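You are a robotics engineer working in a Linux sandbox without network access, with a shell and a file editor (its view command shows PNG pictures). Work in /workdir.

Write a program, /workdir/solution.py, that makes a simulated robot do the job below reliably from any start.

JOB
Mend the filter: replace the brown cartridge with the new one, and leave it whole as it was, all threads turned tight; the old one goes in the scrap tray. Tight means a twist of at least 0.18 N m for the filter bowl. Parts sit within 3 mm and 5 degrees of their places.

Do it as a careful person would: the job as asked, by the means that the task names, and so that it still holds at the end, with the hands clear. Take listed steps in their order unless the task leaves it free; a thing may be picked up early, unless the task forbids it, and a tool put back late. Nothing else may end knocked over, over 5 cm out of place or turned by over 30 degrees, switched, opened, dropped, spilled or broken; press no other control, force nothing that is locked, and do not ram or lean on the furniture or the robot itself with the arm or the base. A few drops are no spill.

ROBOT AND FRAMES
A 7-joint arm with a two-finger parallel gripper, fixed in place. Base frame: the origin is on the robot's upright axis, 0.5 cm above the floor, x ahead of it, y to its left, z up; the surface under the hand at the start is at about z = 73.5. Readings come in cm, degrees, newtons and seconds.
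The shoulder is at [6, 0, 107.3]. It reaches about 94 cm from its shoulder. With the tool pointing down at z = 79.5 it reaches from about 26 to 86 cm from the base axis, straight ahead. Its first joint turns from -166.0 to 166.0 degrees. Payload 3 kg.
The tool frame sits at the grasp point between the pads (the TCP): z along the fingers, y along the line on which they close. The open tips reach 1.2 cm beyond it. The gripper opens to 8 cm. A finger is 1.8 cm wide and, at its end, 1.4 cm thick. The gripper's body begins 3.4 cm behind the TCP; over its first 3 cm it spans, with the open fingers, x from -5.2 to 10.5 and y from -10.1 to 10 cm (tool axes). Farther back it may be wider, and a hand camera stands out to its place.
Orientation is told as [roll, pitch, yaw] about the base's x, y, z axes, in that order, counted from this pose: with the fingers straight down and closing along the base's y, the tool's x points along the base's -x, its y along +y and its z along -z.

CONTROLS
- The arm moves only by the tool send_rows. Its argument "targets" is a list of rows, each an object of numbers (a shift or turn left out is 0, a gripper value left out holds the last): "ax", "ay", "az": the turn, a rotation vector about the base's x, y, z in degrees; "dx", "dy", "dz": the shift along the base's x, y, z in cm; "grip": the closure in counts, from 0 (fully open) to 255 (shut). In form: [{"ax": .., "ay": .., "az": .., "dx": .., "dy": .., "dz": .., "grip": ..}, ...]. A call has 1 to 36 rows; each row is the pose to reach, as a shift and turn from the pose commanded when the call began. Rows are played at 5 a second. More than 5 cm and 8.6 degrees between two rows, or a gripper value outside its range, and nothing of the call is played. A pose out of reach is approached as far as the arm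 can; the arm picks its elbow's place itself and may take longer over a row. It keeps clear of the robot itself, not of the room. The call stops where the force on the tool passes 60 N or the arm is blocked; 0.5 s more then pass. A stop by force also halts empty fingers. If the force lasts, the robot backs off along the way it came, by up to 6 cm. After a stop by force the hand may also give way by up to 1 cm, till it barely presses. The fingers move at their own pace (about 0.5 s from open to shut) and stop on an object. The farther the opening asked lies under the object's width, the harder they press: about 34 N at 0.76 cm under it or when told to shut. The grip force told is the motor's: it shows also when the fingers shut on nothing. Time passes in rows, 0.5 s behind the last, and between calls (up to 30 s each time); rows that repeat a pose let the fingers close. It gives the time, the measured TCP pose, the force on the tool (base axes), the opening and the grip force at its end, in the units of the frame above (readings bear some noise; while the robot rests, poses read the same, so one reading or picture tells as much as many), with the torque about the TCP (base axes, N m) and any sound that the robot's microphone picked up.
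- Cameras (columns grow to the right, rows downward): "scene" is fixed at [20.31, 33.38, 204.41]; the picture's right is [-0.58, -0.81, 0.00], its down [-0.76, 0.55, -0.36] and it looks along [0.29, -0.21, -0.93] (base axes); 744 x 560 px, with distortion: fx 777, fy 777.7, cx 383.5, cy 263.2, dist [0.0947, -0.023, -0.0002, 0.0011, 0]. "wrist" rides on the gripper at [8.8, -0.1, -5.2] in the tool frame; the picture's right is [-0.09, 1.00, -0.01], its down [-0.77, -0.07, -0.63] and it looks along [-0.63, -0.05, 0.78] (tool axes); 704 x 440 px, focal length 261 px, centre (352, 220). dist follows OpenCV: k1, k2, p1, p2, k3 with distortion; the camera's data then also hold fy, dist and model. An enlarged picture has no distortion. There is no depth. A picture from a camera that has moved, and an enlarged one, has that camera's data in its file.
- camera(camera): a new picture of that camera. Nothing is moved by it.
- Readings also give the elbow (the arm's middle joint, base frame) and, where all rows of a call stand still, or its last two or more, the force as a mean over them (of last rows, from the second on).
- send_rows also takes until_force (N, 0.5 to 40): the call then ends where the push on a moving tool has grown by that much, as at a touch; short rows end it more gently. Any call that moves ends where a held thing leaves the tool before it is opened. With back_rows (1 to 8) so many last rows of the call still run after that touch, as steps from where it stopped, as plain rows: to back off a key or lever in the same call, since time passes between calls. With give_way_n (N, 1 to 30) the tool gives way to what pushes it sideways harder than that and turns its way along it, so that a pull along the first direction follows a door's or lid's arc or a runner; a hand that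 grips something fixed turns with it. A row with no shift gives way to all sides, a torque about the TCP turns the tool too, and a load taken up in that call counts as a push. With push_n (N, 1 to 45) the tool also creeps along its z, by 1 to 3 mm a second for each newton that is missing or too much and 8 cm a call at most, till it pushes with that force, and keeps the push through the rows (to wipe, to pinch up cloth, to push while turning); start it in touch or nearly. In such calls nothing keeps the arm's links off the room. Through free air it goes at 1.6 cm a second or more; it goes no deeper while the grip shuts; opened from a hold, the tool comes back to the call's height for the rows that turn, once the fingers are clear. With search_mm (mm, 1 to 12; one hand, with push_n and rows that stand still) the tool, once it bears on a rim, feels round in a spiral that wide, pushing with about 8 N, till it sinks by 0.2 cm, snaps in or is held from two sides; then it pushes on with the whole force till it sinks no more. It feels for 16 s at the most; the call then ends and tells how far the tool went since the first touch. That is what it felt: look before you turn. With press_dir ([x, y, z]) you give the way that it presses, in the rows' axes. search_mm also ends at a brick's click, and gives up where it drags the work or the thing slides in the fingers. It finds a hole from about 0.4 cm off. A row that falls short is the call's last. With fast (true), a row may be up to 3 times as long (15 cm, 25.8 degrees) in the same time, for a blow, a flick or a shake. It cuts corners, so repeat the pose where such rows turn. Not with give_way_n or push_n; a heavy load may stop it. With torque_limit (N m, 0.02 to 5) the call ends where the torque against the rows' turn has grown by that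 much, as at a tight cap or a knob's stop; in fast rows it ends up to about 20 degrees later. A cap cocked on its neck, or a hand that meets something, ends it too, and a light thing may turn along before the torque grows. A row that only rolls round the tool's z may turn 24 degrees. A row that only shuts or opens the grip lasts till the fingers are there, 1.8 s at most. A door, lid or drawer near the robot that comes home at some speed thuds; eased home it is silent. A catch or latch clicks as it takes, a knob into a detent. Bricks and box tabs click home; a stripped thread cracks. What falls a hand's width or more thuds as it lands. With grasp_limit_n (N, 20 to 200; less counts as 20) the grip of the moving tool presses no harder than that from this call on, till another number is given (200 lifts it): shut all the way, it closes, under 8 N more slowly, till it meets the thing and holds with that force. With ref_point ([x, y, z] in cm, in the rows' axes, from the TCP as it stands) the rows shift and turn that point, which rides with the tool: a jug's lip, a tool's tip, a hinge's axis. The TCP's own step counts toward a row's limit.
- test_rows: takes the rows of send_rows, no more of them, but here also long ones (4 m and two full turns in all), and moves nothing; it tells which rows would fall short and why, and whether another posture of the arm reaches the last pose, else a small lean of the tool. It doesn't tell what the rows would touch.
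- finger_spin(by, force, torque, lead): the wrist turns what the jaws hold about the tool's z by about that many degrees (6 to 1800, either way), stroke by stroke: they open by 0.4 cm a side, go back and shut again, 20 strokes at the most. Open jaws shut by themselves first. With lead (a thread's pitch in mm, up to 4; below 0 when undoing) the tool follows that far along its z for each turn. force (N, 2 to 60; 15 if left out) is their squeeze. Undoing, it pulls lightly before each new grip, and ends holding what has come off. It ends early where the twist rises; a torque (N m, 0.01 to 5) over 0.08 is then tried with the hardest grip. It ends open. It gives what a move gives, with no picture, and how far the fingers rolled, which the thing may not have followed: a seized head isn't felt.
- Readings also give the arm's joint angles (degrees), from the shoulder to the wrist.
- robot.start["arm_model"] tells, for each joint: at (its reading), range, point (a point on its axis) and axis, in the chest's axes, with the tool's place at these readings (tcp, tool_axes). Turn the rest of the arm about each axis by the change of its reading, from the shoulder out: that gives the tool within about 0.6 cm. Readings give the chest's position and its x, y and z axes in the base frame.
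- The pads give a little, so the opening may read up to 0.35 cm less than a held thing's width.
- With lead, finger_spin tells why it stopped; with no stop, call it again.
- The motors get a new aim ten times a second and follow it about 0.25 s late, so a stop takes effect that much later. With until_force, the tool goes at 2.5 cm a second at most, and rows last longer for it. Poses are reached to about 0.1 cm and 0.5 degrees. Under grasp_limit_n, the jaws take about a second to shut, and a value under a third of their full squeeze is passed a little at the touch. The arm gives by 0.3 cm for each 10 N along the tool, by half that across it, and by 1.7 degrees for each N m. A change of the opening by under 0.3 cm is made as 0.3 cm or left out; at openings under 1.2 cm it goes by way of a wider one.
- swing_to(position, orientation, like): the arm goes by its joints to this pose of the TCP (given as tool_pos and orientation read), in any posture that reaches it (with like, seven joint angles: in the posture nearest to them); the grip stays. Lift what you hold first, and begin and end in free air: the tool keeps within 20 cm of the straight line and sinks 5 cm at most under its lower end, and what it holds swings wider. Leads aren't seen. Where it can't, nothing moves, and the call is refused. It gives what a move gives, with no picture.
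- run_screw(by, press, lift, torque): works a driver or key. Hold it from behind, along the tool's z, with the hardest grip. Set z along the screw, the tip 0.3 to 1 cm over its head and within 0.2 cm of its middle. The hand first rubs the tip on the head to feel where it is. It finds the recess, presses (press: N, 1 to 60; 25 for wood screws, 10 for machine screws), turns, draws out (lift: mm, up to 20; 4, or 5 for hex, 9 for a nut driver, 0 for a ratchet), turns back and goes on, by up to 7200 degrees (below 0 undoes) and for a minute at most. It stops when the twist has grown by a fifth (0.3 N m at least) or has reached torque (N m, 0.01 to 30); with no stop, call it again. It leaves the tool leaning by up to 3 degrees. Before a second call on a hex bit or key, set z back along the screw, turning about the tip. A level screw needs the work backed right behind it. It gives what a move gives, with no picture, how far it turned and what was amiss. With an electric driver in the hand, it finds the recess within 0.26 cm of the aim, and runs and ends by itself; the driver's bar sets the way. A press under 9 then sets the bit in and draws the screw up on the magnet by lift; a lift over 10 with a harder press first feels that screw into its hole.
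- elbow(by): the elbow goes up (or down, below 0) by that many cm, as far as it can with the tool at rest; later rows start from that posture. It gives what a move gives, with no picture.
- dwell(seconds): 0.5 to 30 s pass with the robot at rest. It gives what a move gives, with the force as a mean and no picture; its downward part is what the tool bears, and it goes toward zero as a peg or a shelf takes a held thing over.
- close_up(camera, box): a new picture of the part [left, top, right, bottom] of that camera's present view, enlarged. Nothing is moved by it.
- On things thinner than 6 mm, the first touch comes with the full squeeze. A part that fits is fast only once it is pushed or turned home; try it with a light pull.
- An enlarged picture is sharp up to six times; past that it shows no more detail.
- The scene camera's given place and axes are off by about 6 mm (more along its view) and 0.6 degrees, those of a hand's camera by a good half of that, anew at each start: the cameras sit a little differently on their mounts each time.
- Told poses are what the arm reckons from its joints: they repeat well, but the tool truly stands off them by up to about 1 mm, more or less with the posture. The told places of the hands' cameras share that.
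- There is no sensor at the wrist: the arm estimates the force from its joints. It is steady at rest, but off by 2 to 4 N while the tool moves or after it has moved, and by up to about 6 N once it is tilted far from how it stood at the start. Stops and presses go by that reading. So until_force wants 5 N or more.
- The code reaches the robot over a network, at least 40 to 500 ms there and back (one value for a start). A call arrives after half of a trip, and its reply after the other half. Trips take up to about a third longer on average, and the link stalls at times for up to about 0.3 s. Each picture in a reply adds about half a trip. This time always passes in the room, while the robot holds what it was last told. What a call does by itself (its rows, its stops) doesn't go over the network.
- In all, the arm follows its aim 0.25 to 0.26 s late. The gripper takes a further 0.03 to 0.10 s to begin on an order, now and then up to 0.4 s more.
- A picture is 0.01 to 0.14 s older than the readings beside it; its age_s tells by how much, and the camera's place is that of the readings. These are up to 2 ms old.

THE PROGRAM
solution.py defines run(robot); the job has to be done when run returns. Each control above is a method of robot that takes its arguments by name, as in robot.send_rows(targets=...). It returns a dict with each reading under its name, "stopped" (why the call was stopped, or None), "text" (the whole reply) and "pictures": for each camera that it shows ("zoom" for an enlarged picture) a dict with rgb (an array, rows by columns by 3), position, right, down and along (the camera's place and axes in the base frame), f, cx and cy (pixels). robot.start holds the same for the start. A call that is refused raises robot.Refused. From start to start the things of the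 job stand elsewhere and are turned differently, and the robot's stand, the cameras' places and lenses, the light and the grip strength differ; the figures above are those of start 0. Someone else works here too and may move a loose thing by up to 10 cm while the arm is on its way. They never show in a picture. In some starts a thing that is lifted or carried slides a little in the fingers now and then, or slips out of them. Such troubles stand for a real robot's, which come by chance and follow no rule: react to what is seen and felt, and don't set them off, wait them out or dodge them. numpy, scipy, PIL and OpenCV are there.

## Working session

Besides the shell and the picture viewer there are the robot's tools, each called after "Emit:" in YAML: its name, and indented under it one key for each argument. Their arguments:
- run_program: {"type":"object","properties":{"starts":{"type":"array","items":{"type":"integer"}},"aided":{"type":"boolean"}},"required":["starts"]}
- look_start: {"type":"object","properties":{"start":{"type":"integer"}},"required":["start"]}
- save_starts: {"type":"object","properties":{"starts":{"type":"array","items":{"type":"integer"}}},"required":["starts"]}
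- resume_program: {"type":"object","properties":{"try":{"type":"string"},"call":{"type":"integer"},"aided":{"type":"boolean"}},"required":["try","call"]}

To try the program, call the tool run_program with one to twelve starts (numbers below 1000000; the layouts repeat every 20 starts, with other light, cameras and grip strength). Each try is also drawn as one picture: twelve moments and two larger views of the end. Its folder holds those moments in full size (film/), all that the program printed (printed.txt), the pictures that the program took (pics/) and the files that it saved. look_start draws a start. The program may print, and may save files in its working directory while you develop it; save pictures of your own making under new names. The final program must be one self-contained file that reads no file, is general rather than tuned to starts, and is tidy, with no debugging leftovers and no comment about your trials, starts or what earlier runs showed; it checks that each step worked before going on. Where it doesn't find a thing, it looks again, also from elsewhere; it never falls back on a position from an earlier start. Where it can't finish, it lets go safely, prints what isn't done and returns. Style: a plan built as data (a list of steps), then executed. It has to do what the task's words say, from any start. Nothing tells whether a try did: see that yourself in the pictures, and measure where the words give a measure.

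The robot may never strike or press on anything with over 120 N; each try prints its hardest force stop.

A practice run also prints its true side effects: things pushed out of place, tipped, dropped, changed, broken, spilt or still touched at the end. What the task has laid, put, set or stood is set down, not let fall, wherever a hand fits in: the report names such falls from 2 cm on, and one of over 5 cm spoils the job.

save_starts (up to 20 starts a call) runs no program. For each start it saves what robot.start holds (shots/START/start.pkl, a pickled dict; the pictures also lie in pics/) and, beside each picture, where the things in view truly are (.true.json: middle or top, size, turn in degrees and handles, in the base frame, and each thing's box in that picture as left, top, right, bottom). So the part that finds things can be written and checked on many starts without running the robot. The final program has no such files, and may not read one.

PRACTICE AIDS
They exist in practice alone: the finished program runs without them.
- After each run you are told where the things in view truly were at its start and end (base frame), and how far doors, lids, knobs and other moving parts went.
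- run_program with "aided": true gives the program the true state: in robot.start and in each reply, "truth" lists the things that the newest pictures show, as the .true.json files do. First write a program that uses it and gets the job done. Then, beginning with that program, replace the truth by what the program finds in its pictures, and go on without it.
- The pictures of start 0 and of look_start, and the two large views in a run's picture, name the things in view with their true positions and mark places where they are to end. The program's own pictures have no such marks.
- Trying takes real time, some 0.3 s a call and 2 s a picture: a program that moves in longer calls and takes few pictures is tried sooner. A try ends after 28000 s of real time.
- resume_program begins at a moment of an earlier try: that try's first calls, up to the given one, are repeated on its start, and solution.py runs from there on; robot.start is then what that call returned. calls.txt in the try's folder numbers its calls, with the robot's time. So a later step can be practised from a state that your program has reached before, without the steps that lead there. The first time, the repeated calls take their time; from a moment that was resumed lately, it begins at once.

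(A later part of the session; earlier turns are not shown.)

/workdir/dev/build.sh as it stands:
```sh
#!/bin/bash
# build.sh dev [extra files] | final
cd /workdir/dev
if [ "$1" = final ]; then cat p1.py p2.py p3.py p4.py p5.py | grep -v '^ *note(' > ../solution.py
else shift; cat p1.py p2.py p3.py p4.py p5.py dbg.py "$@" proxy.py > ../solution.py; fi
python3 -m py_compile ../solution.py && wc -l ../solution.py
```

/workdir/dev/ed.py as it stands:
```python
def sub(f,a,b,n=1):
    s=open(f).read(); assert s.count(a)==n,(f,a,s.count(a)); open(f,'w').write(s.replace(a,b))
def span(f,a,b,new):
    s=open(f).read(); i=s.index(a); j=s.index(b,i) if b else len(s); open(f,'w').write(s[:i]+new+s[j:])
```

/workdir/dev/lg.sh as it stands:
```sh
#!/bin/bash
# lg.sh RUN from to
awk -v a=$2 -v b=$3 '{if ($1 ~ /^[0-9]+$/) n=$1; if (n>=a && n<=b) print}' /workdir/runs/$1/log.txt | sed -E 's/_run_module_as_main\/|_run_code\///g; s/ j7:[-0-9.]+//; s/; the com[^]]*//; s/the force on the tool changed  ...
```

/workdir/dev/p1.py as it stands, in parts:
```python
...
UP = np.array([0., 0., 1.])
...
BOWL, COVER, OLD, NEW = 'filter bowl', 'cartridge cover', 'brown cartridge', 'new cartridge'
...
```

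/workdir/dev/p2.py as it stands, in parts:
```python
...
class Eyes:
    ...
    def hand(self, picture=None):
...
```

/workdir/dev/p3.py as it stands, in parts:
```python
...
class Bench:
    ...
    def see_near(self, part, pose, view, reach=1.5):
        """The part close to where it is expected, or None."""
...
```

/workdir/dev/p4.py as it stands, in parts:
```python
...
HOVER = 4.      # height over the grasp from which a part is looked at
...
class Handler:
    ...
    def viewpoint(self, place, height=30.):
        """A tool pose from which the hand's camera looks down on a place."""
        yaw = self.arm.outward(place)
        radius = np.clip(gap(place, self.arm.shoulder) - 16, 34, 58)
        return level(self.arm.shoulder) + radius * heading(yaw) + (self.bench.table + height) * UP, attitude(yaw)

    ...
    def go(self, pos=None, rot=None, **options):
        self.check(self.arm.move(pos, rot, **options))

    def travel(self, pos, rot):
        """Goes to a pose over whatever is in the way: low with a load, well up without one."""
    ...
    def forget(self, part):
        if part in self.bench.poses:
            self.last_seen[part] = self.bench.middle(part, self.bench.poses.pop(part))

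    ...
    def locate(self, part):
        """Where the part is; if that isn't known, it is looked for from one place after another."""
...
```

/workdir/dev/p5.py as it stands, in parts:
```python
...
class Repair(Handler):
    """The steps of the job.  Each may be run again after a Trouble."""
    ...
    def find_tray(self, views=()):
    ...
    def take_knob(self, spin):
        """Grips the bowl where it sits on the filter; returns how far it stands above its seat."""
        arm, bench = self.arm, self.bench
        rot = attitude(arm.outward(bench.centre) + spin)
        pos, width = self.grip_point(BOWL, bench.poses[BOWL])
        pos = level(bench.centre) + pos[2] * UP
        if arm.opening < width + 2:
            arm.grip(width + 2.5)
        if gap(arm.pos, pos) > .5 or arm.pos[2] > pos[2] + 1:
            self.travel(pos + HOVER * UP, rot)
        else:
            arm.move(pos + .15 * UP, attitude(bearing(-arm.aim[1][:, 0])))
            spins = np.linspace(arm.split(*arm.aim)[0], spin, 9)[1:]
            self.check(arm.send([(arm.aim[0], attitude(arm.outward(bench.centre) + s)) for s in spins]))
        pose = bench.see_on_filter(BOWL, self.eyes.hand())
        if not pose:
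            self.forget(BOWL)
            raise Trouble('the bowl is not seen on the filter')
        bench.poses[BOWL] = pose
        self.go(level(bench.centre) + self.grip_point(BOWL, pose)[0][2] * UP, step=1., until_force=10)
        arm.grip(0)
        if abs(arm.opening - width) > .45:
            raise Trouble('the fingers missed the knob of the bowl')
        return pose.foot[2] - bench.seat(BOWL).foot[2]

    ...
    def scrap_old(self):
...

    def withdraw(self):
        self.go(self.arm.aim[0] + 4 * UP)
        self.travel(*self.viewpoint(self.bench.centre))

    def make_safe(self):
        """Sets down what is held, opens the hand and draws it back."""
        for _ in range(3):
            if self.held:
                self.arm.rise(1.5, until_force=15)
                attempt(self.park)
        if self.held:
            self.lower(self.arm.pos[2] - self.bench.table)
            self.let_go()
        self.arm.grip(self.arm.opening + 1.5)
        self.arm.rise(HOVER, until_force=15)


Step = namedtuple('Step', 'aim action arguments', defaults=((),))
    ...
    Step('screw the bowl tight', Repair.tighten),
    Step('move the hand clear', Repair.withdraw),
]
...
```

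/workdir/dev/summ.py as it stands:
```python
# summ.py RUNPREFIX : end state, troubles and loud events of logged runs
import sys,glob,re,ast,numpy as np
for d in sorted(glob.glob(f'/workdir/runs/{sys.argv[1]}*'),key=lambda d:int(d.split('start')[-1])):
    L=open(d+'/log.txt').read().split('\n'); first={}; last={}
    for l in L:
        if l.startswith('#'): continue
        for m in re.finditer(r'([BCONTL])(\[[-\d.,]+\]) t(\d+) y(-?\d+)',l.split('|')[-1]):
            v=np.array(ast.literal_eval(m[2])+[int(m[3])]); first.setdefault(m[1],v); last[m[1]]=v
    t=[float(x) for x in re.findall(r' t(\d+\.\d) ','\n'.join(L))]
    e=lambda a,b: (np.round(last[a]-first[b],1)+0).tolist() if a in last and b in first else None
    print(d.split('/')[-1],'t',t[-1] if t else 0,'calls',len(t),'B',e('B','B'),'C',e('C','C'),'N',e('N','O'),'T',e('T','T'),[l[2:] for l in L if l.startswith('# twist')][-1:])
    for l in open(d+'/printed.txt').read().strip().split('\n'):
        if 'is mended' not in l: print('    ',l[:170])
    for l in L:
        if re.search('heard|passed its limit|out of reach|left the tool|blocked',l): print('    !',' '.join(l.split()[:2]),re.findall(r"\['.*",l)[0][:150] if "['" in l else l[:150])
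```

View /workdir/runs/021_start26/film.png

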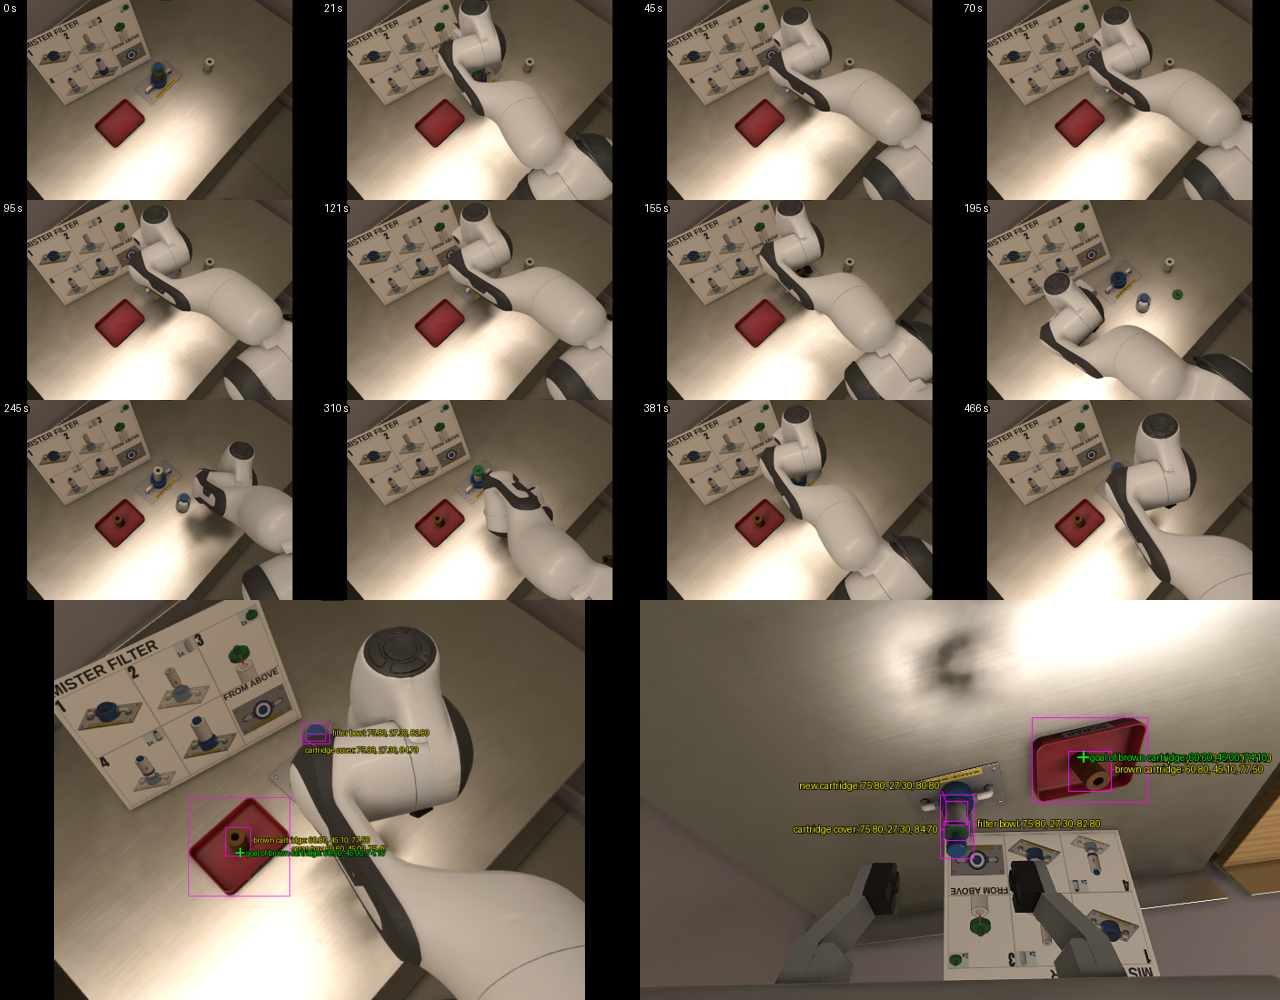

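```bash
cd /workdir/dev && cat > /tmp/e.py <<'E'
from ed import *
span('p5.py','    def withdraw(self):','    def make_safe','''    # Finishing

    def check_tray(self):
        """Sees that the brown cartridge is still in the tray, and puts it back if it is not."""
        self.travel(*self.viewpoint(self.bench.tray.mean(0), 24))
        view = self.eyes.hand()
        if not self.bench.see_near(OLD, self.locate(OLD), view):
            self.forget(OLD)
            self.find_tray([view])
        self.scrap_old()

    def withdraw(self):
        self.travel(*self.viewpoint(self.bench.centre))

''')
sub('p5.py',"""    Step('move the hand clear'""","""    Step('see that the brown cartridge is still in the tray', Repair.check_tray),
    Step('move the hand clear'""")
sub('p5.py',"""                    bench.poses[BOWL] = pose
                    return
""","""                    bench.poses[BOWL] = pose
                    return self.go(self.arm.aim[0] + HOVER * UP)
""")
E
PYTHONPATH=. python3 /tmp/e.py && ./build.sh dev
```

```text
1519 ../solution.py
```

Emit:
run_program:
  starts: [32,33,34,35,36,37,38,39,16,17,18,19]
  aided: true

```text
start 32: the program ran to its end; ended at 585 s after 399 calls; force stops 0; side effects: none; picture: runs/022_start32/film.png
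truly, at the start (base frame, cm): new cartridge middle [69.9, 39.2, 77.2], turned -1.0 degrees; cartridge cover middle [54.7, 54.2, 85.7], turned -42.0 degrees; filter bowl middle [54.7, 54.2, 83.5], turned -42.0 degrees; brown cartridge middle [54.7, 54.2, 81.4], turned -42.0 degrees; scrap tray top [36.3, 71.2, 73.8], turned -48.0 degrees; scrap tray middle [36.3, 71.2, 75.1], turned -48.0 degrees
truly, at the end (base frame, cm): new cartridge middle [54.7, 54.2, 81.4], turned 1.0 degrees; cartridge cover middle [54.7, 54.3, 85.7], turned -56.0 degrees; filter bowl middle [54.7, 54.2, 83.5], turned -99.0 degrees; brown cartridge middle [36.3, 71.5, 77.6], turned -38.0 degrees; scrap tray top [36.3, 71.2, 73.8], turned -48.0 degrees; scrap tray middle [36.3, 71.2, 75.1], turned -48.0 degrees
Trying to take the cover off and stand it aside: the cover does not part from the brown cartridge.
Trying to take the cover off and stand it aside: the cover does not part from the brown cartridge.
Trying to take the cover off and stand it aside: the cover does not part from the brown cartridge.
Trying to take the cover off and stand it aside: the cover does not part from the brown cartridge.
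The filter is mended.

start 33: the program ran to its end; ended at 459 s after 256 calls; force stops 0; side effects: fl cover was dropped, not set down; picture: runs/022_start33/film.png
truly, at the start (base frame, cm): new cartridge middle [53.9, -40.4, 78.0], turned 35.0 degrees; cartridge cover middle [63.8, -12.6, 86.3], turned -87.0 degrees; filter bowl middle [63.8, -12.6, 84.2], turned -87.0 degrees; brown cartridge middle [63.8, -12.6, 82.1], turned -87.0 degrees; scrap tray top [63.3, 9.7, 74.6], turned -74.0 degrees
truly, at the end (base frame, cm): new cartridge middle [53.9, -40.4, 78.0], turned 35.0 degrees; cartridge cover middle [59.9, -2.0, 76.7], turned 142.0 degrees; filter bowl middle [48.8, -10.1, 80.1], turned 154.0 degrees; brown cartridge middle [61.4, -5.6, 78.5], turned 143.0 degrees; scrap tray top [63.3, 9.7, 74.6], turned -74.0 degrees; scrap tray middle [63.3, 9.7, 75.9], turned -74.0 degrees; leaflet middle [87.4, 1.4, 86.7], turned -90.0 degrees
Trying to take the cover off and stand it aside: the cover does not part from the brown cartridge.
Trying to take the cover off and stand it aside: the cartridge cover is nowhere to be seen.
Trying to take the cover off and stand it aside: the cartridge cover is nowhere to be seen.
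Trying to take the cover off and stand it aside: the cartridge cover is nowhere to be seen.
Trying to take the cover off and stand it aside: the cartridge cover is nowhere to be seen.
Trying to take the cover off and stand it aside: the cartridge cover is nowhere to be seen.
Not done: take the cover off and stand it aside; put the brown cartridge in the scrap tray; put the new cartridge in; put the cover back on; put the bowl back on; screw the bowl tight; see that the brown cartridge is still in the tray; move the hand clear.

start 34: the program ran to its end; ended at 500 s after 257 calls; force stops 1, the hardest at 60 N; side effects: none; picture: runs/022_start34/film.png
truly, at the start (base frame, cm): new cartridge middle [64.7, 14.8, 76.6], turned -9.0 degrees; cartridge cover middle [72.1, 28.0, 84.3], turned -53.0 degrees; filter bowl middle [72.1, 28.0, 82.3], turned -53.0 degrees; brown cartridge middle [72.1, 28.0, 80.3], turned -53.0 degrees; scrap tray top [56.6, 47.1, 73.5], turned -69.0 degrees
truly, at the end (base frame, cm): new cartridge middle [72.1, 28.0, 80.3], turned 35.0 degrees; cartridge cover middle [72.1, 28.0, 84.3], turned -52.0 degrees; filter bowl middle [72.1, 28.0, 82.3], turned -51.0 degrees; brown cartridge middle [57.0, 47.6, 77.0], turned -23.0 degrees; scrap tray top [56.6, 47.1, 73.5], turned -69.0 degrees; scrap tray middle [56.6, 47.1, 74.9], turned -69.0 degrees; leaflet middle [95.4, 31.9, 86.7], turned -44.0 degrees
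Trying to put the cover back on: the cartridge cover is not where it was.
The filter is mended.

start 35: the program ran to its end; ended at 444 s after 239 calls; force stops 0; side effects: none; picture: runs/022_start35/film.png
truly, at the start (base frame, cm): new cartridge middle [76.1, 41.3, 77.1], turned 136.0 degrees; cartridge cover middle [70.9, 34.0, 85.4], turned -49.0 degrees; filter bowl middle [70.9, 34.0, 83.3], turned -49.0 degrees; brown cartridge middle [70.9, 34.0, 81.1], turned -49.0 degrees; scrap tray top [53.1, 51.1, 73.7], turned -50.0 degrees
truly, at the end (base frame, cm): new cartridge middle [70.9, 34.0, 81.1], turned 153.0 degrees; cartridge cover middle [70.8, 34.0, 85.4], turned -48.0 degrees; filter bowl middle [70.9, 34.0, 83.3], turned 2.0 degrees; brown cartridge middle [53.4, 51.4, 77.5], turned -28.0 degrees; scrap tray top [53.1, 51.1, 73.7], turned -50.0 degrees; scrap tray middle [53.1, 51.1, 75.1], turned -50.0 degrees
The filter is mended.

start 36: the program ran to its end; ended at 422 s after 261 calls; force stops 0; side effects: none; picture: runs/022_start36/film.png
truly, at the start (base frame, cm): new cartridge middle [63.1, 32.5, 77.4], turned 30.0 degrees; cartridge cover middle [53.3, 49.9, 85.4], turned -31.0 degrees; filter bowl middle [53.3, 49.9, 83.4], turned -31.0 degrees; brown cartridge middle [53.3, 49.9, 81.3], turned -31.0 degrees; scrap tray top [32.3, 61.3, 74.1], turned -46.0 degrees
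truly, at the end (base frame, cm): new cartridge middle [53.3, 50.0, 81.3], turned 17.0 degrees; cartridge cover middle [53.2, 49.9, 85.4], turned -30.0 degrees; filter bowl middle [53.3, 49.9, 83.4], turned -16.0 degrees; brown cartridge middle [32.2, 61.5, 77.8], turned 9.0 degrees; scrap tray top [32.3, 61.3, 74.1], turned -46.0 degrees; scrap tray middle [32.3, 61.3, 75.4], turned -46.0 degrees; leaflet middle [69.8, 58.9, 87.1], turned -32.0 degrees
The filter is mended.

start 37: the program ran to its end; ended at 418 s after 230 calls; force stops 0; side effects: none; picture: runs/022_start37/film.png
truly, at the start (base frame, cm): new cartridge middle [75.5, 36.0, 78.0], turned 114.0 degrees; cartridge cover middle [54.5, 44.8, 86.7], turned -39.0 degrees; filter bowl middle [54.5, 44.8, 84.5], turned -39.0 degrees; brown cartridge middle [54.5, 44.8, 82.3], turned -39.0 degrees; scrap tray top [34.0, 62.1, 74.4], turned -53.0 degrees
truly, at the end (base frame, cm): new cartridge middle [54.5, 44.7, 82.3], turned 129.0 degrees; cartridge cover middle [54.5, 44.7, 86.7], turned -38.0 degrees; filter bowl middle [54.5, 44.8, 84.5], turned -40.0 degrees; brown cartridge middle [34.1, 62.6, 78.4], turned -15.0 degrees; scrap tray top [34.0, 62.1, 74.4], turned -53.0 degrees; scrap tray middle [34.0, 62.1, 75.8], turned -53.0 degrees
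The filter is mended.

start 38: the program ran to its end; ended at 417 s after 225 calls; force stops 0; side effects: none; picture: runs/022_start38/film.png
truly, at the start (base frame, cm): new cartridge middle [23.1, 76.7, 77.5], turned -173.0 degrees; cartridge cover middle [24.3, 65.8, 85.3], turned -11.0 degrees; filter bowl middle [24.3, 65.8, 83.3], turned -11.0 degrees; brown cartridge middle [24.3, 65.8, 81.3], turned -11.0 degrees; scrap tray top [1.0, 68.8, 74.4], turned -25.0 degrees
truly, at the end (base frame, cm): new cartridge middle [24.2, 65.8, 81.3], turned 168.0 degrees; cartridge cover middle [24.1, 65.8, 85.3], turned -11.0 degrees; filter bowl middle [24.3, 65.8, 83.3], turned 11.0 degrees; brown cartridge middle [0.9, 69.1, 77.9], turned 19.0 degrees; scrap tray top [1.0, 68.8, 74.4], turned -25.0 degrees; scrap tray middle [1.0, 68.8, 75.7], turned -25.0 degrees
The filter is mended.

start 39: the program ran to its end; ended at 362 s after 223 calls; force stops 0; side effects: none; picture: runs/022_start39/film.png
truly, at the start (base frame, cm): new cartridge middle [20.7, -77.1, 78.0], turned 96.0 degrees; cartridge cover middle [27.7, -63.4, 85.8], turned -144.0 degrees; filter bowl middle [27.7, -63.4, 83.8], turned -144.0 degrees; brown cartridge middle [27.7, -63.4, 81.8], turned -144.0 degrees; scrap tray top [47.5, -47.1, 74.8], turned -157.0 degrees
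truly, at the end (base frame, cm): new cartridge middle [27.8, -63.4, 81.8], turned 104.0 degrees; cartridge cover middle [27.8, -63.5, 85.8], turned -143.0 degrees; filter bowl middle [27.7, -63.4, 83.8], turned -116.0 degrees; brown cartridge middle [47.7, -47.3, 78.4], turned -122.0 degrees; scrap tray top [47.5, -47.1, 74.8], turned -157.0 degrees; scrap tray middle [47.5, -47.1, 76.3], turned -157.0 degrees
The filter is mended.

start 16: the program ran to its end; ended at 415 s after 260 calls; force stops 0; side effects: none; picture: runs/022_start16/film.png
truly, at the start (base frame, cm): new cartridge middle [63.1, 32.5, 77.4], turned 30.0 degrees; cartridge cover middle [53.3, 49.9, 85.4], turned -31.0 degrees; filter bowl middle [53.3, 49.9, 83.4], turned -31.0 degrees; brown cartridge middle [53.3, 49.9, 81.3], turned -31.0 degrees; scrap tray top [32.3, 61.3, 74.1], turned -46.0 degrees; scrap tray middle [32.3, 61.3, 75.4], turned -46.0 degrees; leaflet middle [69.8, 58.9, 87.1], turned -32.0 degrees
truly, at the end (base frame, cm): new cartridge middle [53.3, 49.9, 81.3], turned 17.0 degrees; cartridge cover middle [53.3, 49.9, 85.4], turned -28.0 degrees; filter bowl middle [53.3, 49.9, 83.4], turned -17.0 degrees; brown cartridge middle [32.1, 61.4, 77.8], turned 9.0 degrees; scrap tray top [32.3, 61.3, 74.1], turned -46.0 degrees; scrap tray middle [32.3, 61.3, 75.4], turned -46.0 degrees; leaflet middle [69.8, 58.9, 87.1], turned -32.0 degrees
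The filter is mended.

start 17: the program ran to its end; ended at 452 s after 239 calls; force stops 0; side effects: none; picture: runs/022_start17/film.png
truly, at the start (base frame, cm): new cartridge middle [75.5, 36.0, 78.0], turned 114.0 degrees; cartridge cover middle [54.5, 44.8, 86.7], turned -39.0 degrees; filter bowl middle [54.5, 44.8, 84.5], turned -39.0 degrees; brown cartridge middle [54.5, 44.8, 82.3], turned -39.0 degrees; scrap tray top [34.0, 62.1, 74.4], turned -53.0 degrees; scrap tray middle [34.0, 62.1, 75.8], turned -53.0 degrees
truly, at the end (base frame, cm): new cartridge middle [54.6, 44.8, 82.3], turned 119.0 degrees; cartridge cover middle [54.5, 44.8, 86.7], turned -38.0 degrees; filter bowl middle [54.5, 44.8, 84.5], turned -40.0 degrees; brown cartridge middle [34.1, 62.6, 78.4], turned -15.0 degrees; scrap tray top [34.0, 62.1, 74.4], turned -53.0 degrees; scrap tray middle [34.0, 62.1, 75.8], turned -53.0 degrees
Trying to put the new cartridge in: the new cartridge is not where it was.
The filter is mended.

start 18: the program ran to its end; ended at 348 s after 222 calls; force stops 0; side effects: none; picture: runs/022_start18/film.png
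truly, at the start (base frame, cm): new cartridge middle [23.1, 76.7, 77.5], turned -173.0 degrees; cartridge cover middle [24.3, 65.8, 85.3], turned -11.0 degrees; filter bowl middle [24.3, 65.8, 83.3], turned -11.0 degrees; brown cartridge middle [24.3, 65.8, 81.3], turned -11.0 degrees; scrap tray top [1.0, 68.8, 74.4], turned -25.0 degrees; scrap tray middle [1.0, 68.8, 75.7], turned -25.0 degrees
truly, at the end (base frame, cm): new cartridge middle [24.2, 65.9, 81.3], turned 169.0 degrees; cartridge cover middle [24.3, 65.9, 85.3], turned -11.0 degrees; filter bowl middle [24.3, 65.8, 83.3], turned 10.0 degrees; brown cartridge middle [0.8, 69.0, 77.9], turned 19.0 degrees; scrap tray top [1.0, 68.8, 74.4], turned -25.0 degrees; scrap tray middle [1.0, 68.8, 75.7], turned -25.0 degrees
The filter is mended.

start 19: the program ran to its end; ended at 376 s after 223 calls; force stops 0; side effects: none; picture: runs/022_start19/film.png
truly, at the start (base frame, cm): new cartridge middle [20.7, -77.1, 78.0], turned 96.0 degrees; cartridge cover middle [27.7, -63.4, 85.8], turned -144.0 degrees; filter bowl middle [27.7, -63.4, 83.8], turned -144.0 degrees; brown cartridge middle [27.7, -63.4, 81.8], turned -144.0 degrees; scrap tray top [47.5, -47.0, 74.8], turned -157.0 degrees; scrap tray middle [47.5, -47.0, 76.3], turned -157.0 degrees
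truly, at the end (base frame, cm): new cartridge middle [27.7, -63.4, 81.8], turned 104.0 degrees; cartridge cover middle [27.7, -63.5, 85.8], turned -140.0 degrees; filter bowl middle [27.7, -63.4, 83.8], turned -113.0 degrees; brown cartridge middle [47.9, -47.3, 78.4], turned -123.0 degrees; scrap tray top [47.5, -47.0, 74.8], turned -157.0 degrees; scrap tray middle [47.5, -47.0, 76.3], turned -157.0 degrees
The filter is mended.
```

```bash
cd /workdir && python3 dev/summ.py 022 | grep -v Trying | cut -c1-200; grep -n "peel" runs/022_start33/log.txt | head -2 | cut -c1-60;  grep -n "peel" runs/022_start32/log.txt | head -1 | cut -c1-60
```

```text
022_start16 t 415.3 calls 257 B [0.0, 0.0, 0.0, 0.0] C [0.0, 0.0, 0.0, 0.0] N [0.0, 0.0, 0.0, 0.0] T [0.0, 0.0, 0.0, 0.0] ['twist 0.87 -0.06 ']
022_start17 t 451.9 calls 234 B [0.0, 0.0, 0.0, 0.0] C [0.0, 0.0, 0.0, 0.0] N [0.1, 0.0, 0.0, 0.0] T [0.0, 0.0, 0.0, 0.0] ['twist 0.76 -0.08 ']
022_start18 t 347.7 calls 218 B [0.0, 0.0, 0.0, 0.0] C [0.0, 0.1, 0.0, 0.0] N [-0.1, 0.1, 0.0, 0.0] T [0.0, 0.0, 0.0, 0.0] ['twist 0.82 0.03 ']
022_start19 t 376.1 calls 218 B [0.0, 0.0, 0.0, 0.0] C [0.0, -0.1, 0.0, 0.0] N [0.0, 0.0, 0.0, 0.0] T [0.0, 0.0, 0.0, 0.0] ['twist 0.68 0.08 ']
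022_start32 t 584.8 calls 391 B [0.0, 0.0, 0.0, 0.0] C [0.0, 0.1, 0.0, 0.0] N [0.0, 0.0, 0.0, 0.0] T [0.0, 0.0, 0.0, 0.0] ['twist 0.48 -0.2 ']
022_start33 t 459.3 calls 217 B [-15.0, 2.5, -4.1, 0.0] C [-3.9, 10.6, -9.6, 117.0] N [-9.9, -27.8, -4.1, 0.0] T [0.0, 0.0, 0.0, 0.0] []
     Not done: take the cover off and stand it aside; put the brown cartridge in the scrap tray; put the new cartridge in; put the cover back on; put the bowl back on; screw t
022_start34 t 499.6 calls 252 B [0.0, 0.0, 0.0, 0.0] C [0.0, 0.0, 0.0, 0.0] N [0.0, 0.0, 0.0, 0.0] T [0.0, 0.0, 0.0, 0.0] ['twist 1.04 0.21 ']
    ! 74 set_down/lower/rise ['stopped in row 8: the force on the tool passed its limit at 60 N (the readings a'] | B[57.1,25.5,78.5] t1 y14
022_start35 t 443.7 calls 234 B [0.0, 0.0, 0.0, 0.0] C [-0.1, 0.0, 0.0, 0.0] N [0.0, 0.0, 0.0, 0.0] T [0.0, 0.0, 0.0, 0.0] ['twist 0.84 0.01 ']
022_start36 t 422.4 calls 258 B [0.0, 0.0, 0.0, 0.0] C [-0.1, 0.0, 0.0, 0.0] N [0.0, 0.1, 0.0, 0.0] T [0.0, 0.0, 0.0, 0.0] ['twist 1.07 -0.07 ']
022_start37 t 417.9 calls 226 B [0.0, 0.0, 0.0, 0.0] C [0.0, -0.1, 0.0, 0.0] N [0.0, -0.1, 0.0, 0.0] T [0.0, 0.0, 0.0, 0.0] ['twist 0.85 0.06 ']
022_start38 t 416.6 calls 221 B [0.0, 0.0, 0.0, 0.0] C [-0.2, 0.0, 0.0, 0.0] N [-0.1, 0.0, 0.0, 0.0] T [0.0, 0.0, 0.0, 0.0] ['twist 0.84 -0.05 ']
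022_start39 t 362.1 calls 218 B [0.0, 0.0, 0.0, 0.0] C [0.1, -0.1, 0.0, 0.0] N [0.1, 0.0, 0.0, 0.0] T [0.0, 0.0, 0.0, 0.0] ['twist 0.95 0.04 ']
99:80 _run_code/remove_cover/peel_cover  n=5 t158.5 [63.93,-
100:81 _run_code/remove_cover/peel_cover  n=3 t160.1 [63.97,
100:81 _run_code/remove_cover/peel_cover  n=5 t132.0 [53.92,
```

```bash
cd /workdir && dev/lg.sh 022_start33 73 128 | sed 's/remove_cover\///' | cut -c1-215
```

```text
73 pick_up/grasp/grip  grasp=30 n=1 t146.4 [48.76,-10.08,90.57] [0.0,0.3,-13.5] F[-2.1,2.8,-2.8] Tz-0.11 w4.77 g0.1 | 
74 pick_up/grasp/travel  n=9 t149.2 [63.79,-12.54,91.64] [0.1,0.1,-12.0] F[-0.2,2.7,-2.7] Tz-0.04 w4.77 g0.1 | 
75 grasp/see_again/hand wrist | 
# on filter C 0.75 P([63.8, -12.54, 85.09] t0.0 b0) err [0.0,0.06,0.04] tt0
76 pick_up/grasp  n=1 t151.0 [63.79,-12.54,91.68] [0.1,0.0,-12.0] F[-0.1,2.6,-2.4] Tz-0.05 w4.77 g0.1 | 
77 pick_up/grasp  until=8 n=4 t153.5 [63.77,-12.54,87.7] [0.1,0.0,-12.0] F[-1.8,3.4,0.3] Tz0.04 w4.77 g0.0 | 
78 grasp/see_again/hand wrist | 
# on filter C 0.69 P([63.84, -12.54, 85.08] t0.0 b0) err [0.04,0.06,0.03] tt0
79 pick_up/grasp/grip  grasp=30 n=1 t156.7 [63.77,-12.54,87.73] [0.1,0.0,-12.0] F[-1.7,3.4,0.3] Tz0.04 w1.29 g29.3 | 
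80 peel_cover  n=5 t158.5 [63.93,-11.7,87.99] [-12.3,-0.1,-11.9] F[0.9,5.6,-7.3] Tz-0.09 w1.29 g30.1 | C[63.9,-12.0,86.6] t9 y-87 O[63.8,-12.4,82.2] t4 y-87
81 peel_cover  n=3 t160.1 [63.97,-11.83,89.21] [-12.8,-0.1,-11.9] F[-0.5,5.1,-5.9] Tz-0.04 w1.29 g30.4 | C[63.9,-12.1,87.8] t9 y-87 O[63.8,-12.4,83.4] t3 y-87
82 peel_cover  n=2 t161.4 [63.84,-12.48,90.3] [-0.2,-0.1,-12.2] F[-0.1,1.9,-3.4] Tz-0.09 w1.29 g29.4 | C[63.8,-12.5,88.9] t2 y-87 O[64.0,-11.9,84.5] t8 y-87
83 peel_cover  until=10 n=2 t163.5 [66.65,-13.15,90.27] [-0.2,-0.1,-12.2] F[0.1,2.7,-1.3] Tz-0.07 w1.29 g29.4 | C[66.7,-13.1,88.8] t2 y-87 O[66.8,-12.6,84.4] t8 y-87
84 peel_cover/hand wrist | C[66.7,-13.1,88.9] t2 y-87 O[66.8,-12.6,84.5] t8 y-87
# on filter O 0.05 P([63.83, -12.47, 79.95] t0.0 b0) err [-2.97,0.13,-0.75] tt8
85 peel_cover  n=2 t165.5 [63.79,-12.51,90.29] [0.0,0.0,-12.2] F[-0.6,1.2,-4.2] Tz-0.04 w1.29 g29.3 | C[63.8,-12.5,88.9] t2 y-87 O[63.9,-12.0,84.4] t8 y-87
86 peel_cover/lower/rise  until=7 n=10 t167.1 [63.79,-12.47,89.9] [0.0,0.1,-12.2] F[0.2,2.4,-2.6] Tz-0.09 w1.29 g30.0 ['stopped in row 4: touch] | C[63.8,-12.5,88.5] t2 y-87 O[63.8,-12.0,84.1] t6 y-87
87 peel_cover  n=5 t169.0 [63.48,-13.91,90.35] [17.0,0.0,-12.0] F[-0.4,3.1,-2.4] Tz0.04 w1.29 g29.7 | C[63.6,-13.5,89.0] t19 y-86 O[63.9,-11.8,84.9] t23 y-86
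88 peel_cover  n=3 t170.4 [63.45,-13.88,91.51] [17.0,0.0,-12.0] F[-1.7,2.3,-1.7] Tz-0.05 w1.29 g28.9 | C[63.5,-13.5,90.2] t19 y-86 O[63.8,-11.8,86.1] t23 y-86
89 peel_cover  n=3 t171.9 [63.8,-12.49,92.63] [-0.3,0.0,-12.2] F[-0.7,2.2,-1.8] Tz-0.06 w1.29 g29.2 | C[63.8,-12.5,91.2] t2 y-87 O[63.8,-12.1,86.8] t6 y-87
90 peel_cover  until=10 n=2 t174.1 [66.65,-13.14,92.52] [-0.2,0.1,-12.2] F[-0.6,2.6,-3.0] Tz0.02 w1.29 g29.3 | C[66.6,-13.1,91.1] t2 y-87 O[66.7,-12.7,86.7] t6 y-87
91 peel_cover/hand wrist | 
# on filter O 0.05 P([63.9, -12.47, 80.73] t0.0 b0) err [-2.8,0.23,-2.17] tt6
92 peel_cover  n=2 t176.1 [63.75,-12.54,92.6] [-0.2,0.0,-12.2] F[-1.1,1.1,-1.4] Tz-0.03 w1.29 g29.5 | C[63.8,-12.5,91.2] t2 y-87 O[63.8,-12.1,86.8] t6 y-87
93 peel_cover/lower/rise  until=7 n=10 t179.0 [63.81,-12.47,89.87] [0.0,0.0,-12.2] F[0.6,4.5,1.8] Tz-0.03 w1.29 g29.1 | C[63.8,-12.5,88.4] t2 y-87 O[63.8,-12.1,84.1] t5 y-87
94 peel_cover  n=5 t181.0 [64.13,-10.95,90.18] [-21.0,0.0,-12.0] F[-1.0,1.0,-3.7] Tz-0.12 w1.29 g29.1 | C[64.0,-11.4,88.8] t19 y-86 O[63.7,-12.6,84.7] t16 y-87
95 peel_cover  n=3 t182.4 [64.13,-10.93,91.36] [-20.9,0.0,-12.0] F[0.2,0.1,-3.3] Tz-0.06 w1.29 g29.1 | C[64.0,-11.4,90.0] t19 y-86 O[63.7,-12.6,85.8] t16 y-87
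96 peel_cover  n=3 t183.9 [63.8,-12.51,92.31] [0.1,-0.2,-12.2] F[-2.9,2.1,-2.1] Tz-0.07 w1.29 g28.9 | C[63.8,-12.5,90.9] t2 y-87 O[63.8,-12.1,86.5] t5 y-87
97 peel_cover  until=10 n=2 t186.1 [66.67,-13.14,92.23] [0.0,-0.2,-12.2] F[-2.2,0.8,-2.9] Tz-0.07 w1.29 g29.2 | C[66.7,-13.1,90.8] t2 y-87 O[66.7,-12.8,86.5] t5 y-87
98 peel_cover/hand wrist | C[66.7,-13.2,90.8] t2 y-87
# on filter O 0.05 P([63.8, -12.54, 80.63] t0.0 b0) err [-2.9,0.26,-2.07] tt5
99 peel_cover  n=2 t188.3 [63.72,-12.48,92.3] [0.0,-0.2,-12.2] F[-0.1,1.8,-2.3] Tz-0.02 w1.29 g29.4 | C[63.7,-12.5,90.9] t2 y-87 O[63.7,-12.1,86.5] t5 y-87
100 peel_cover/lower/rise  until=7 n=10 t191.3 [63.79,-12.47,89.78] [0.0,-0.2,-12.2] F[-0.6,2.6,-0.9] Tz0.0 w1.29 g29.7 ['stopped in row 10: touch; the co'] | C[63.8,-12.5,88.4] t2 y-87 O[63.8,-12.2,84.1] t3 y-87
101 let_go/grip  grasp=30 n=2 t192.8 [63.8,-12.48,89.8] [0.0,-0.3,-12.2] F[-0.7,2.6,-0.3] Tz-0.01 w2.11 g0.1 | C[63.7,-12.1,88.3] t1 y-87 O[63.7,-12.0,84.0] t1 y-87
102 let_go/rise  n=1 t193.9 [63.78,-12.48,90.13] [0.0,-0.3,-12.2] F[-0.1,3.0,-2.2] Tz0.0 w2.11 g0.2 | C[63.7,-12.1,88.2] t0 y-87 O[63.7,-12.0,84.0] t0 y-87
103 let_go/grip  grasp=30 n=3 t195.6 [63.79,-12.48,90.13] [0.0,-0.3,-12.2] F[-0.1,3.0,-2.1] Tz-0.01 w4.81 g0.3 | C[63.7,-10.9,88.0] t9 y-88 O[63.7,-11.4,83.8] t9 y-88
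104 let_go  n=1 t196.7 [63.74,-12.46,91.55] [0.0,-0.3,-12.2] F[0.7,2.3,-2.5] Tz-0.18 w4.81 g0.1 | C[59.9,-1.9,76.7] t119 y141 O[61.3,-5.5,78.6] t119 y141
105 make_safe/grip  grasp=30 n=1 t198.0 [63.74,-12.45,91.53] [0.0,-0.3,-12.2] F[0.7,2.3,-2.4] Tz-0.18 w6.29 g0.0 | C[59.9,-2.0,76.7] t117 y142 O[61.4,-5.6,78.5] t117 y143
106 make_safe/rise  until=15 n=2 t200.4 [63.78,-12.49,95.51] [0.0,-0.3,-12.2] F[-1.7,3.6,-1.5] Tz0.02 w6.29 g0.0 | 
107 is_aside/locate/travel  n=9 t203.2 [48.97,-5.61,104.31] [0.1,0.3,-7.4] F[-1.5,2.8,-0.9] Tz0.0 w6.29 g0.0 | 
108 is_aside/locate/hand wrist | 
109 is_aside/locate/travel  n=5 t205.7 [47.41,-12.75,104.28] [-0.2,0.5,-17.1] F[-1.3,3.0,-1.3] Tz-0.01 w6.29 g0.1 | 
110 is_aside/locate/hand wrist | 
# anywhere C [0.0,0.11,0.13,0.21,0.1] P([60.5, -2.75, 76.98] t142.1 b31) err [1.25,-0.35,-0.71] tt117
111 is_aside/locate/travel  n=5 t209.0 [48.93,-5.67,104.27] [-0.1,0.4,-7.4] F[-0.6,1.4,-2.0] Tz-0.03 w6.29 g0.0 | 
112 is_aside/locate/hand wrist | 
113 is_aside/locate/travel  n=5 t211.4 [47.39,-12.8,104.3] [0.1,0.4,-16.9] F[-0.4,1.9,-4.5] Tz-0.09 w6.29 g0.1 | 
114 is_aside/locate/hand wrist | 
# anywhere C [0.0,0.11,0.13,0.22,0.11] P([60.47, -2.8, 77.04] t143.8 b31) err [1.2,-0.41,-0.67] tt117
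115 is_aside/locate/travel  n=7 t215.1 [41.2,-21.73,104.29] [0.1,0.4,-31.4] F[-1.1,1.5,-1.8] Tz0.05 w6.29 g0.1 | 
116 is_aside/locate/hand wrist | 
117 is_aside/locate/travel  n=6 t217.8 [40.56,-29.54,104.29] [0.2,0.0,-40.4] F[-1.3,2.6,-1.4] Tz-0.01 w6.29 g0.1 | 
118 is_aside/locate/hand wrist | 
# anywhere C [0.0,0.0,-0.1,-0.1,-0.1] P([63.8, -12.54, 85.11] t0.0 b0) err [3.9,-10.54,9.66] tt117
119 is_aside/locate/travel  n=15 t222.4 [39.82,-2.73,104.29] [-0.3,0.1,-4.3] F[0.4,3.2,-1.5] Tz-0.05 w6.29 g0.0 | 
120 is_aside/locate/hand wrist | 
121 is_aside/locate/travel  n=6 t225.2 [37.89,-11.65,104.29] [-0.2,0.4,-20.0] F[-0.7,1.0,-2.0] Tz0.02 w6.29 g0.1 | 
122 is_aside/locate/hand wrist | 
# anywhere C [0.0,0.09,0.1,0.1,-0.03] P([60.73, -2.72, 76.82] t138.3 b11) err [1.64,-0.55,-0.81] tt117
123 is_aside/locate/travel  n=15 t230.6 [49.65,12.49,104.28] [-0.3,0.3,15.9] F[0.6,2.0,-1.2] Tz-0.02 w6.29 g0.1 | 
124 is_aside/locate/hand wrist | 
125 is_aside/locate/travel  n=6 t233.3 [47.01,5.08,104.23] [-0.2,0.3,7.0] F[-1.5,3.7,-2.0] Tz0.01 w6.29 g0.1 | 
126 is_aside/locate/hand wrist | 
# anywhere C [0.0,0.13,0.19,0.18,0.08] P([59.86, -1.37, 76.58] t87.9 b-60) err [0.59,-0.45,-0.07] tt117
127 is_aside/locate/travel  n=13 t238.1 [56.85,-16.64,104.26] [0.2,0.2,-18.0] F[-0.9,-0.6,-2.3] Tz0.03 w6.29 g0.0 | 
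128 is_aside/locate/hand wrist | 
```

```bash
cd /workdir && dev/lg.sh 022_start32 79 104 | sed 's/remove_cover\///' | cut -c1-215;  dev/lg.sh 022_start34 70 80
```

```text
79 grasp/see_again/hand wrist | 
# on filter C 0.69 P([54.59, 54.35, 84.44] t0.0 b0) err [-0.01,0.05,0.04] tt0
80 pick_up/grasp/grip  grasp=30 n=1 t130.4 [54.52,54.3,87.07] [0.2,0.1,48.1] F[-0.3,0.5,0.0] Tz0.03 w1.33 g26.8 | 
81 peel_cover  n=5 t132.0 [53.92,54.79,87.44] [-12.2,0.0,48.2] F[-4.5,2.6,-2.9] Tz-0.18 w1.36 g27.6 | C[54.2,54.6,86.0] t8 y-42 O[54.5,54.4,81.6] t5 y-42
82 peel_cover  n=3 t133.2 [54.03,54.74,88.61] [-12.4,0.1,48.2] F[-3.3,3.2,-4.3] Tz-0.26 w1.36 g26.8 | C[54.3,54.6,87.2] t9 y-42 O[54.6,54.3,82.7] t3 y-42
83 peel_cover  n=2 t134.2 [54.5,54.31,89.75] [0.1,0.0,48.2] F[-0.7,1.0,-1.6] Tz-0.18 w1.33 g26.9 | C[54.6,54.3,88.3] t1 y-42 O[54.2,54.6,83.8] t7 y-42
84 peel_cover  until=10 n=2 t136.0 [56.45,56.57,89.7] [0.0,0.0,48.2] F[-0.9,-0.1,-1.3] Tz-0.23 w1.33 g26.1 | C[56.5,56.6,88.2] t1 y-42 O[56.2,56.9,83.7] t7 y-42
85 peel_cover/hand wrist | O[56.1,56.9,83.7] t7 y-42
# on filter O 0.06 P([54.45, 54.38, 77.93] t0.0 b0) err [-1.65,-2.52,-1.92] tt7
86 peel_cover  n=2 t137.4 [54.5,54.32,89.71] [0.0,0.0,48.2] F[-0.2,0.6,-1.7] Tz-0.21 w1.33 g26.4 | C[54.6,54.3,88.2] t1 y-42 O[54.2,54.6,83.7] t7 y-42
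87 peel_cover/lower/rise  until=7 n=10 t139.0 [54.52,54.39,89.13] [0.0,-0.2,48.2] F[-0.3,0.3,-0.2] Tz-0.13 w1.33 g26.7 ['stopped in row 5: touch] | C[54.6,54.4,87.6] t1 y-42 O[54.4,54.5,83.3] t1 y-42
88 peel_cover  n=5 t140.6 [55.49,53.42,89.44] [17.3,0.1,47.9] F[-0.9,0.3,-1.8] Tz-0.05 w1.33 g26.5 | C[55.2,53.7,88.0] t18 y-42 O[54.1,54.6,84.0] t18 y-42
89 peel_cover  n=3 t141.8 [55.51,53.42,90.69] [17.2,0.1,47.9] F[-0.1,-0.3,-1.7] Tz-0.25 w1.33 g25.9 | C[55.3,53.7,89.3] t18 y-42 O[54.1,54.6,85.2] t18 y-42
90 peel_cover  n=3 t142.9 [54.52,54.27,91.77] [0.4,-0.1,48.1] F[-1.4,0.5,-1.8] Tz-0.23 w1.33 g26.2 | C[54.6,54.3,90.3] t2 y-42 O[54.4,54.4,86.0] t2 y-42
91 peel_cover  until=10 n=2 t144.7 [56.48,56.53,91.63] [0.4,-0.1,48.0] F[-0.9,1.0,-2.2] Tz-0.13 w1.33 g26.7 | C[56.5,56.6,90.2] t2 y-42 O[56.3,56.6,85.8] t2 y-42
92 peel_cover/hand wrist | O[56.3,56.6,85.9] t2 y-42
# on filter O 0.08 P([54.68, 54.13, 79.91] t0.0 b0) err [-1.62,-2.47,-2.14] tt2
93 peel_cover  n=2 t146.0 [54.54,54.26,91.71] [0.4,-0.1,48.0] F[-0.5,1.3,-2.0] Tz-0.07 w1.33 g26.6 | C[54.6,54.3,90.3] t2 y-42 O[54.4,54.4,85.9] t2 y-42
94 peel_cover/lower/rise  until=7 n=10 t148.9 [54.57,54.38,89.1] [0.4,-0.1,48.0] F[0.8,-1.3,0.5] Tz0.05 w1.33 g26.5 ['stopped in row 10: touch; the co'] | C[54.6,54.4,87.6] t2 y-42 O[54.4,54.5,83.3] t2 y-42
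95 peel_cover  n=5 t150.5 [53.31,55.39,89.51] [-20.8,-0.1,47.8] F[-0.3,-0.6,-1.8] Tz-0.13 w1.33 g26.7 | C[53.8,55.1,88.1] t20 y-42 O[54.7,54.1,84.0] t20 y-43
96 peel_cover  n=3 t151.7 [53.29,55.43,90.73] [-20.6,-0.2,47.8] F[0.1,-0.1,-2.6] Tz-0.36 w1.33 g26.4 | C[53.7,55.1,89.3] t20 y-42 O[54.7,54.1,85.2] t20 y-43
97 peel_cover  n=3 t153.1 [54.49,54.3,91.7] [0.2,-0.3,48.0] F[-0.7,-1.3,-1.5] Tz-0.13 w1.33 g26.0 | C[54.5,54.3,90.2] t1 y-42 O[54.4,54.4,85.9] t1 y-42
98 peel_cover  until=10 n=2 t154.8 [56.5,56.5,91.65] [0.1,-0.3,48.0] F[-1.5,1.2,-1.6] Tz0.06 w1.33 g26.8 | C[56.6,56.5,90.2] t1 y-42 O[56.4,56.6,85.9] t1 y-42
99 peel_cover/hand wrist | 
# on filter O 0.03 P([54.81, 54.23, 79.39] t0.0 b0) err [-1.59,-2.37,-2.66] tt1
100 peel_cover  n=2 t156.3 [54.47,54.27,91.67] [0.3,0.1,48.0] F[0.3,0.0,-1.5] Tz-0.15 w1.33 g26.9 | C[54.5,54.3,90.2] t2 y-42 O[54.3,54.3,85.9] t2 y-42
101 peel_cover/lower/rise  until=7 n=10 t158.9 [54.55,54.37,89.09] [0.2,0.0,48.0] F[-1.1,1.1,3.1] Tz-0.06 w1.33 g26.4 | C[54.6,54.4,87.6] t1 y-42 O[54.4,54.4,83.3] t1 y-42
102 let_go/grip  grasp=30 n=2 t160.5 [54.54,54.38,89.08] [0.2,0.1,48.0] F[-0.8,1.4,-0.8] Tz-0.06 w2.15 g0.1 | C[54.1,54.3,87.6] t2 y-42 O[54.1,54.4,83.3] t2 y-42
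103 let_go/rise  n=1 t161.3 [54.54,54.37,89.08] [0.2,0.1,48.0] F[-0.7,1.4,-0.8] Tz-0.06 w2.15 g0.0 | O[54.2,54.4,83.3] t2 y-42
104 let_go/grip  grasp=30 n=3 t162.7 [54.54,54.38,89.09] [0.2,0.1,48.0] F[-0.7,1.3,-0.9] Tz-0.06 w4.84 g0.0 | C[54.8,54.1,85.7] t0 y-41 O[54.7,54.2,81.4] t0 y-41
70 park/look_round/scene scene | 
# near N 0.93 P([64.56, 14.94, 73.13] t0.0 b0) err [-0.14,0.14,0.03] tt0
71 park/set_down/travel  n=18 t149.8 [56.98,25.55,85.7] [0.1,0.6,26.4] F[-0.9,0.0,-1.1] Tz-0.02 w3.08 g30.1 | B[57.1,25.5,80.3] t0 y14
72 set_down/look_at_load/hand wrist | B[57.1,25.6,80.4] t0 y14
# load B 0.57 P([56.94, 25.55, 75.07] t0.1 b-18) err [-0.14,-0.06,0.12] tt0
73 remove_bowl/park/set_down  n=1 t151.7 [56.98,25.56,85.74] [0.1,0.6,26.4] F[-0.5,-0.6,-1.4] Tz0.05 w3.08 g30.6 | B[57.1,25.5,80.4] t0 y14
74 set_down/lower/rise  until=6 n=10 t154.1 [57.0,25.54,83.9] [0.1,0.6,26.4] F[0.5,0.9,-1.5] Tz0.33 w3.08 g29.8 ['stopped in row 8: the force on the tool passed its limit at 60 N (the readings a'] | B[57.1,25.5,78.5] t1 y14
75 set_down/let_go/grip  grasp=30 n=2 t155.6 [56.98,25.53,83.88] [0.1,0.6,26.4] F[-0.3,0.6,-0.2] Tz0.21 w3.87 g0.1 | B[57.0,25.5,78.5] t0 y14
76 set_down/let_go/rise  n=1 t156.7 [56.97,25.56,84.26] [0.1,0.6,26.4] F[1.2,0.3,-0.9] Tz0.09 w3.87 g0.0 | 
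77 set_down/let_go/grip  grasp=30 n=3 t158.4 [56.97,25.56,84.23] [0.1,0.6,26.4] F[1.2,0.3,-0.7] Tz0.09 w6.58 g0.0 | 
78 park/set_down/let_go  n=1 t159.6 [56.93,25.54,85.59] [0.1,0.6,26.4] F[0.6,0.5,-1.0] Tz-0.14 w6.58 g0.1 | 
79 park/set_down/hand wrist | 
# near B 0.63 P([56.91, 25.53, 73.17] t0.0 b0) err [-0.09,0.03,0.12] tt0
80 remove_bowl/park/set_down  n=2 t161.6 [56.95,25.54,88.54] [0.1,0.6,26.4] F[0.0,-1.0,0.7] Tz0.03 w6.58 g0.1 | 
```

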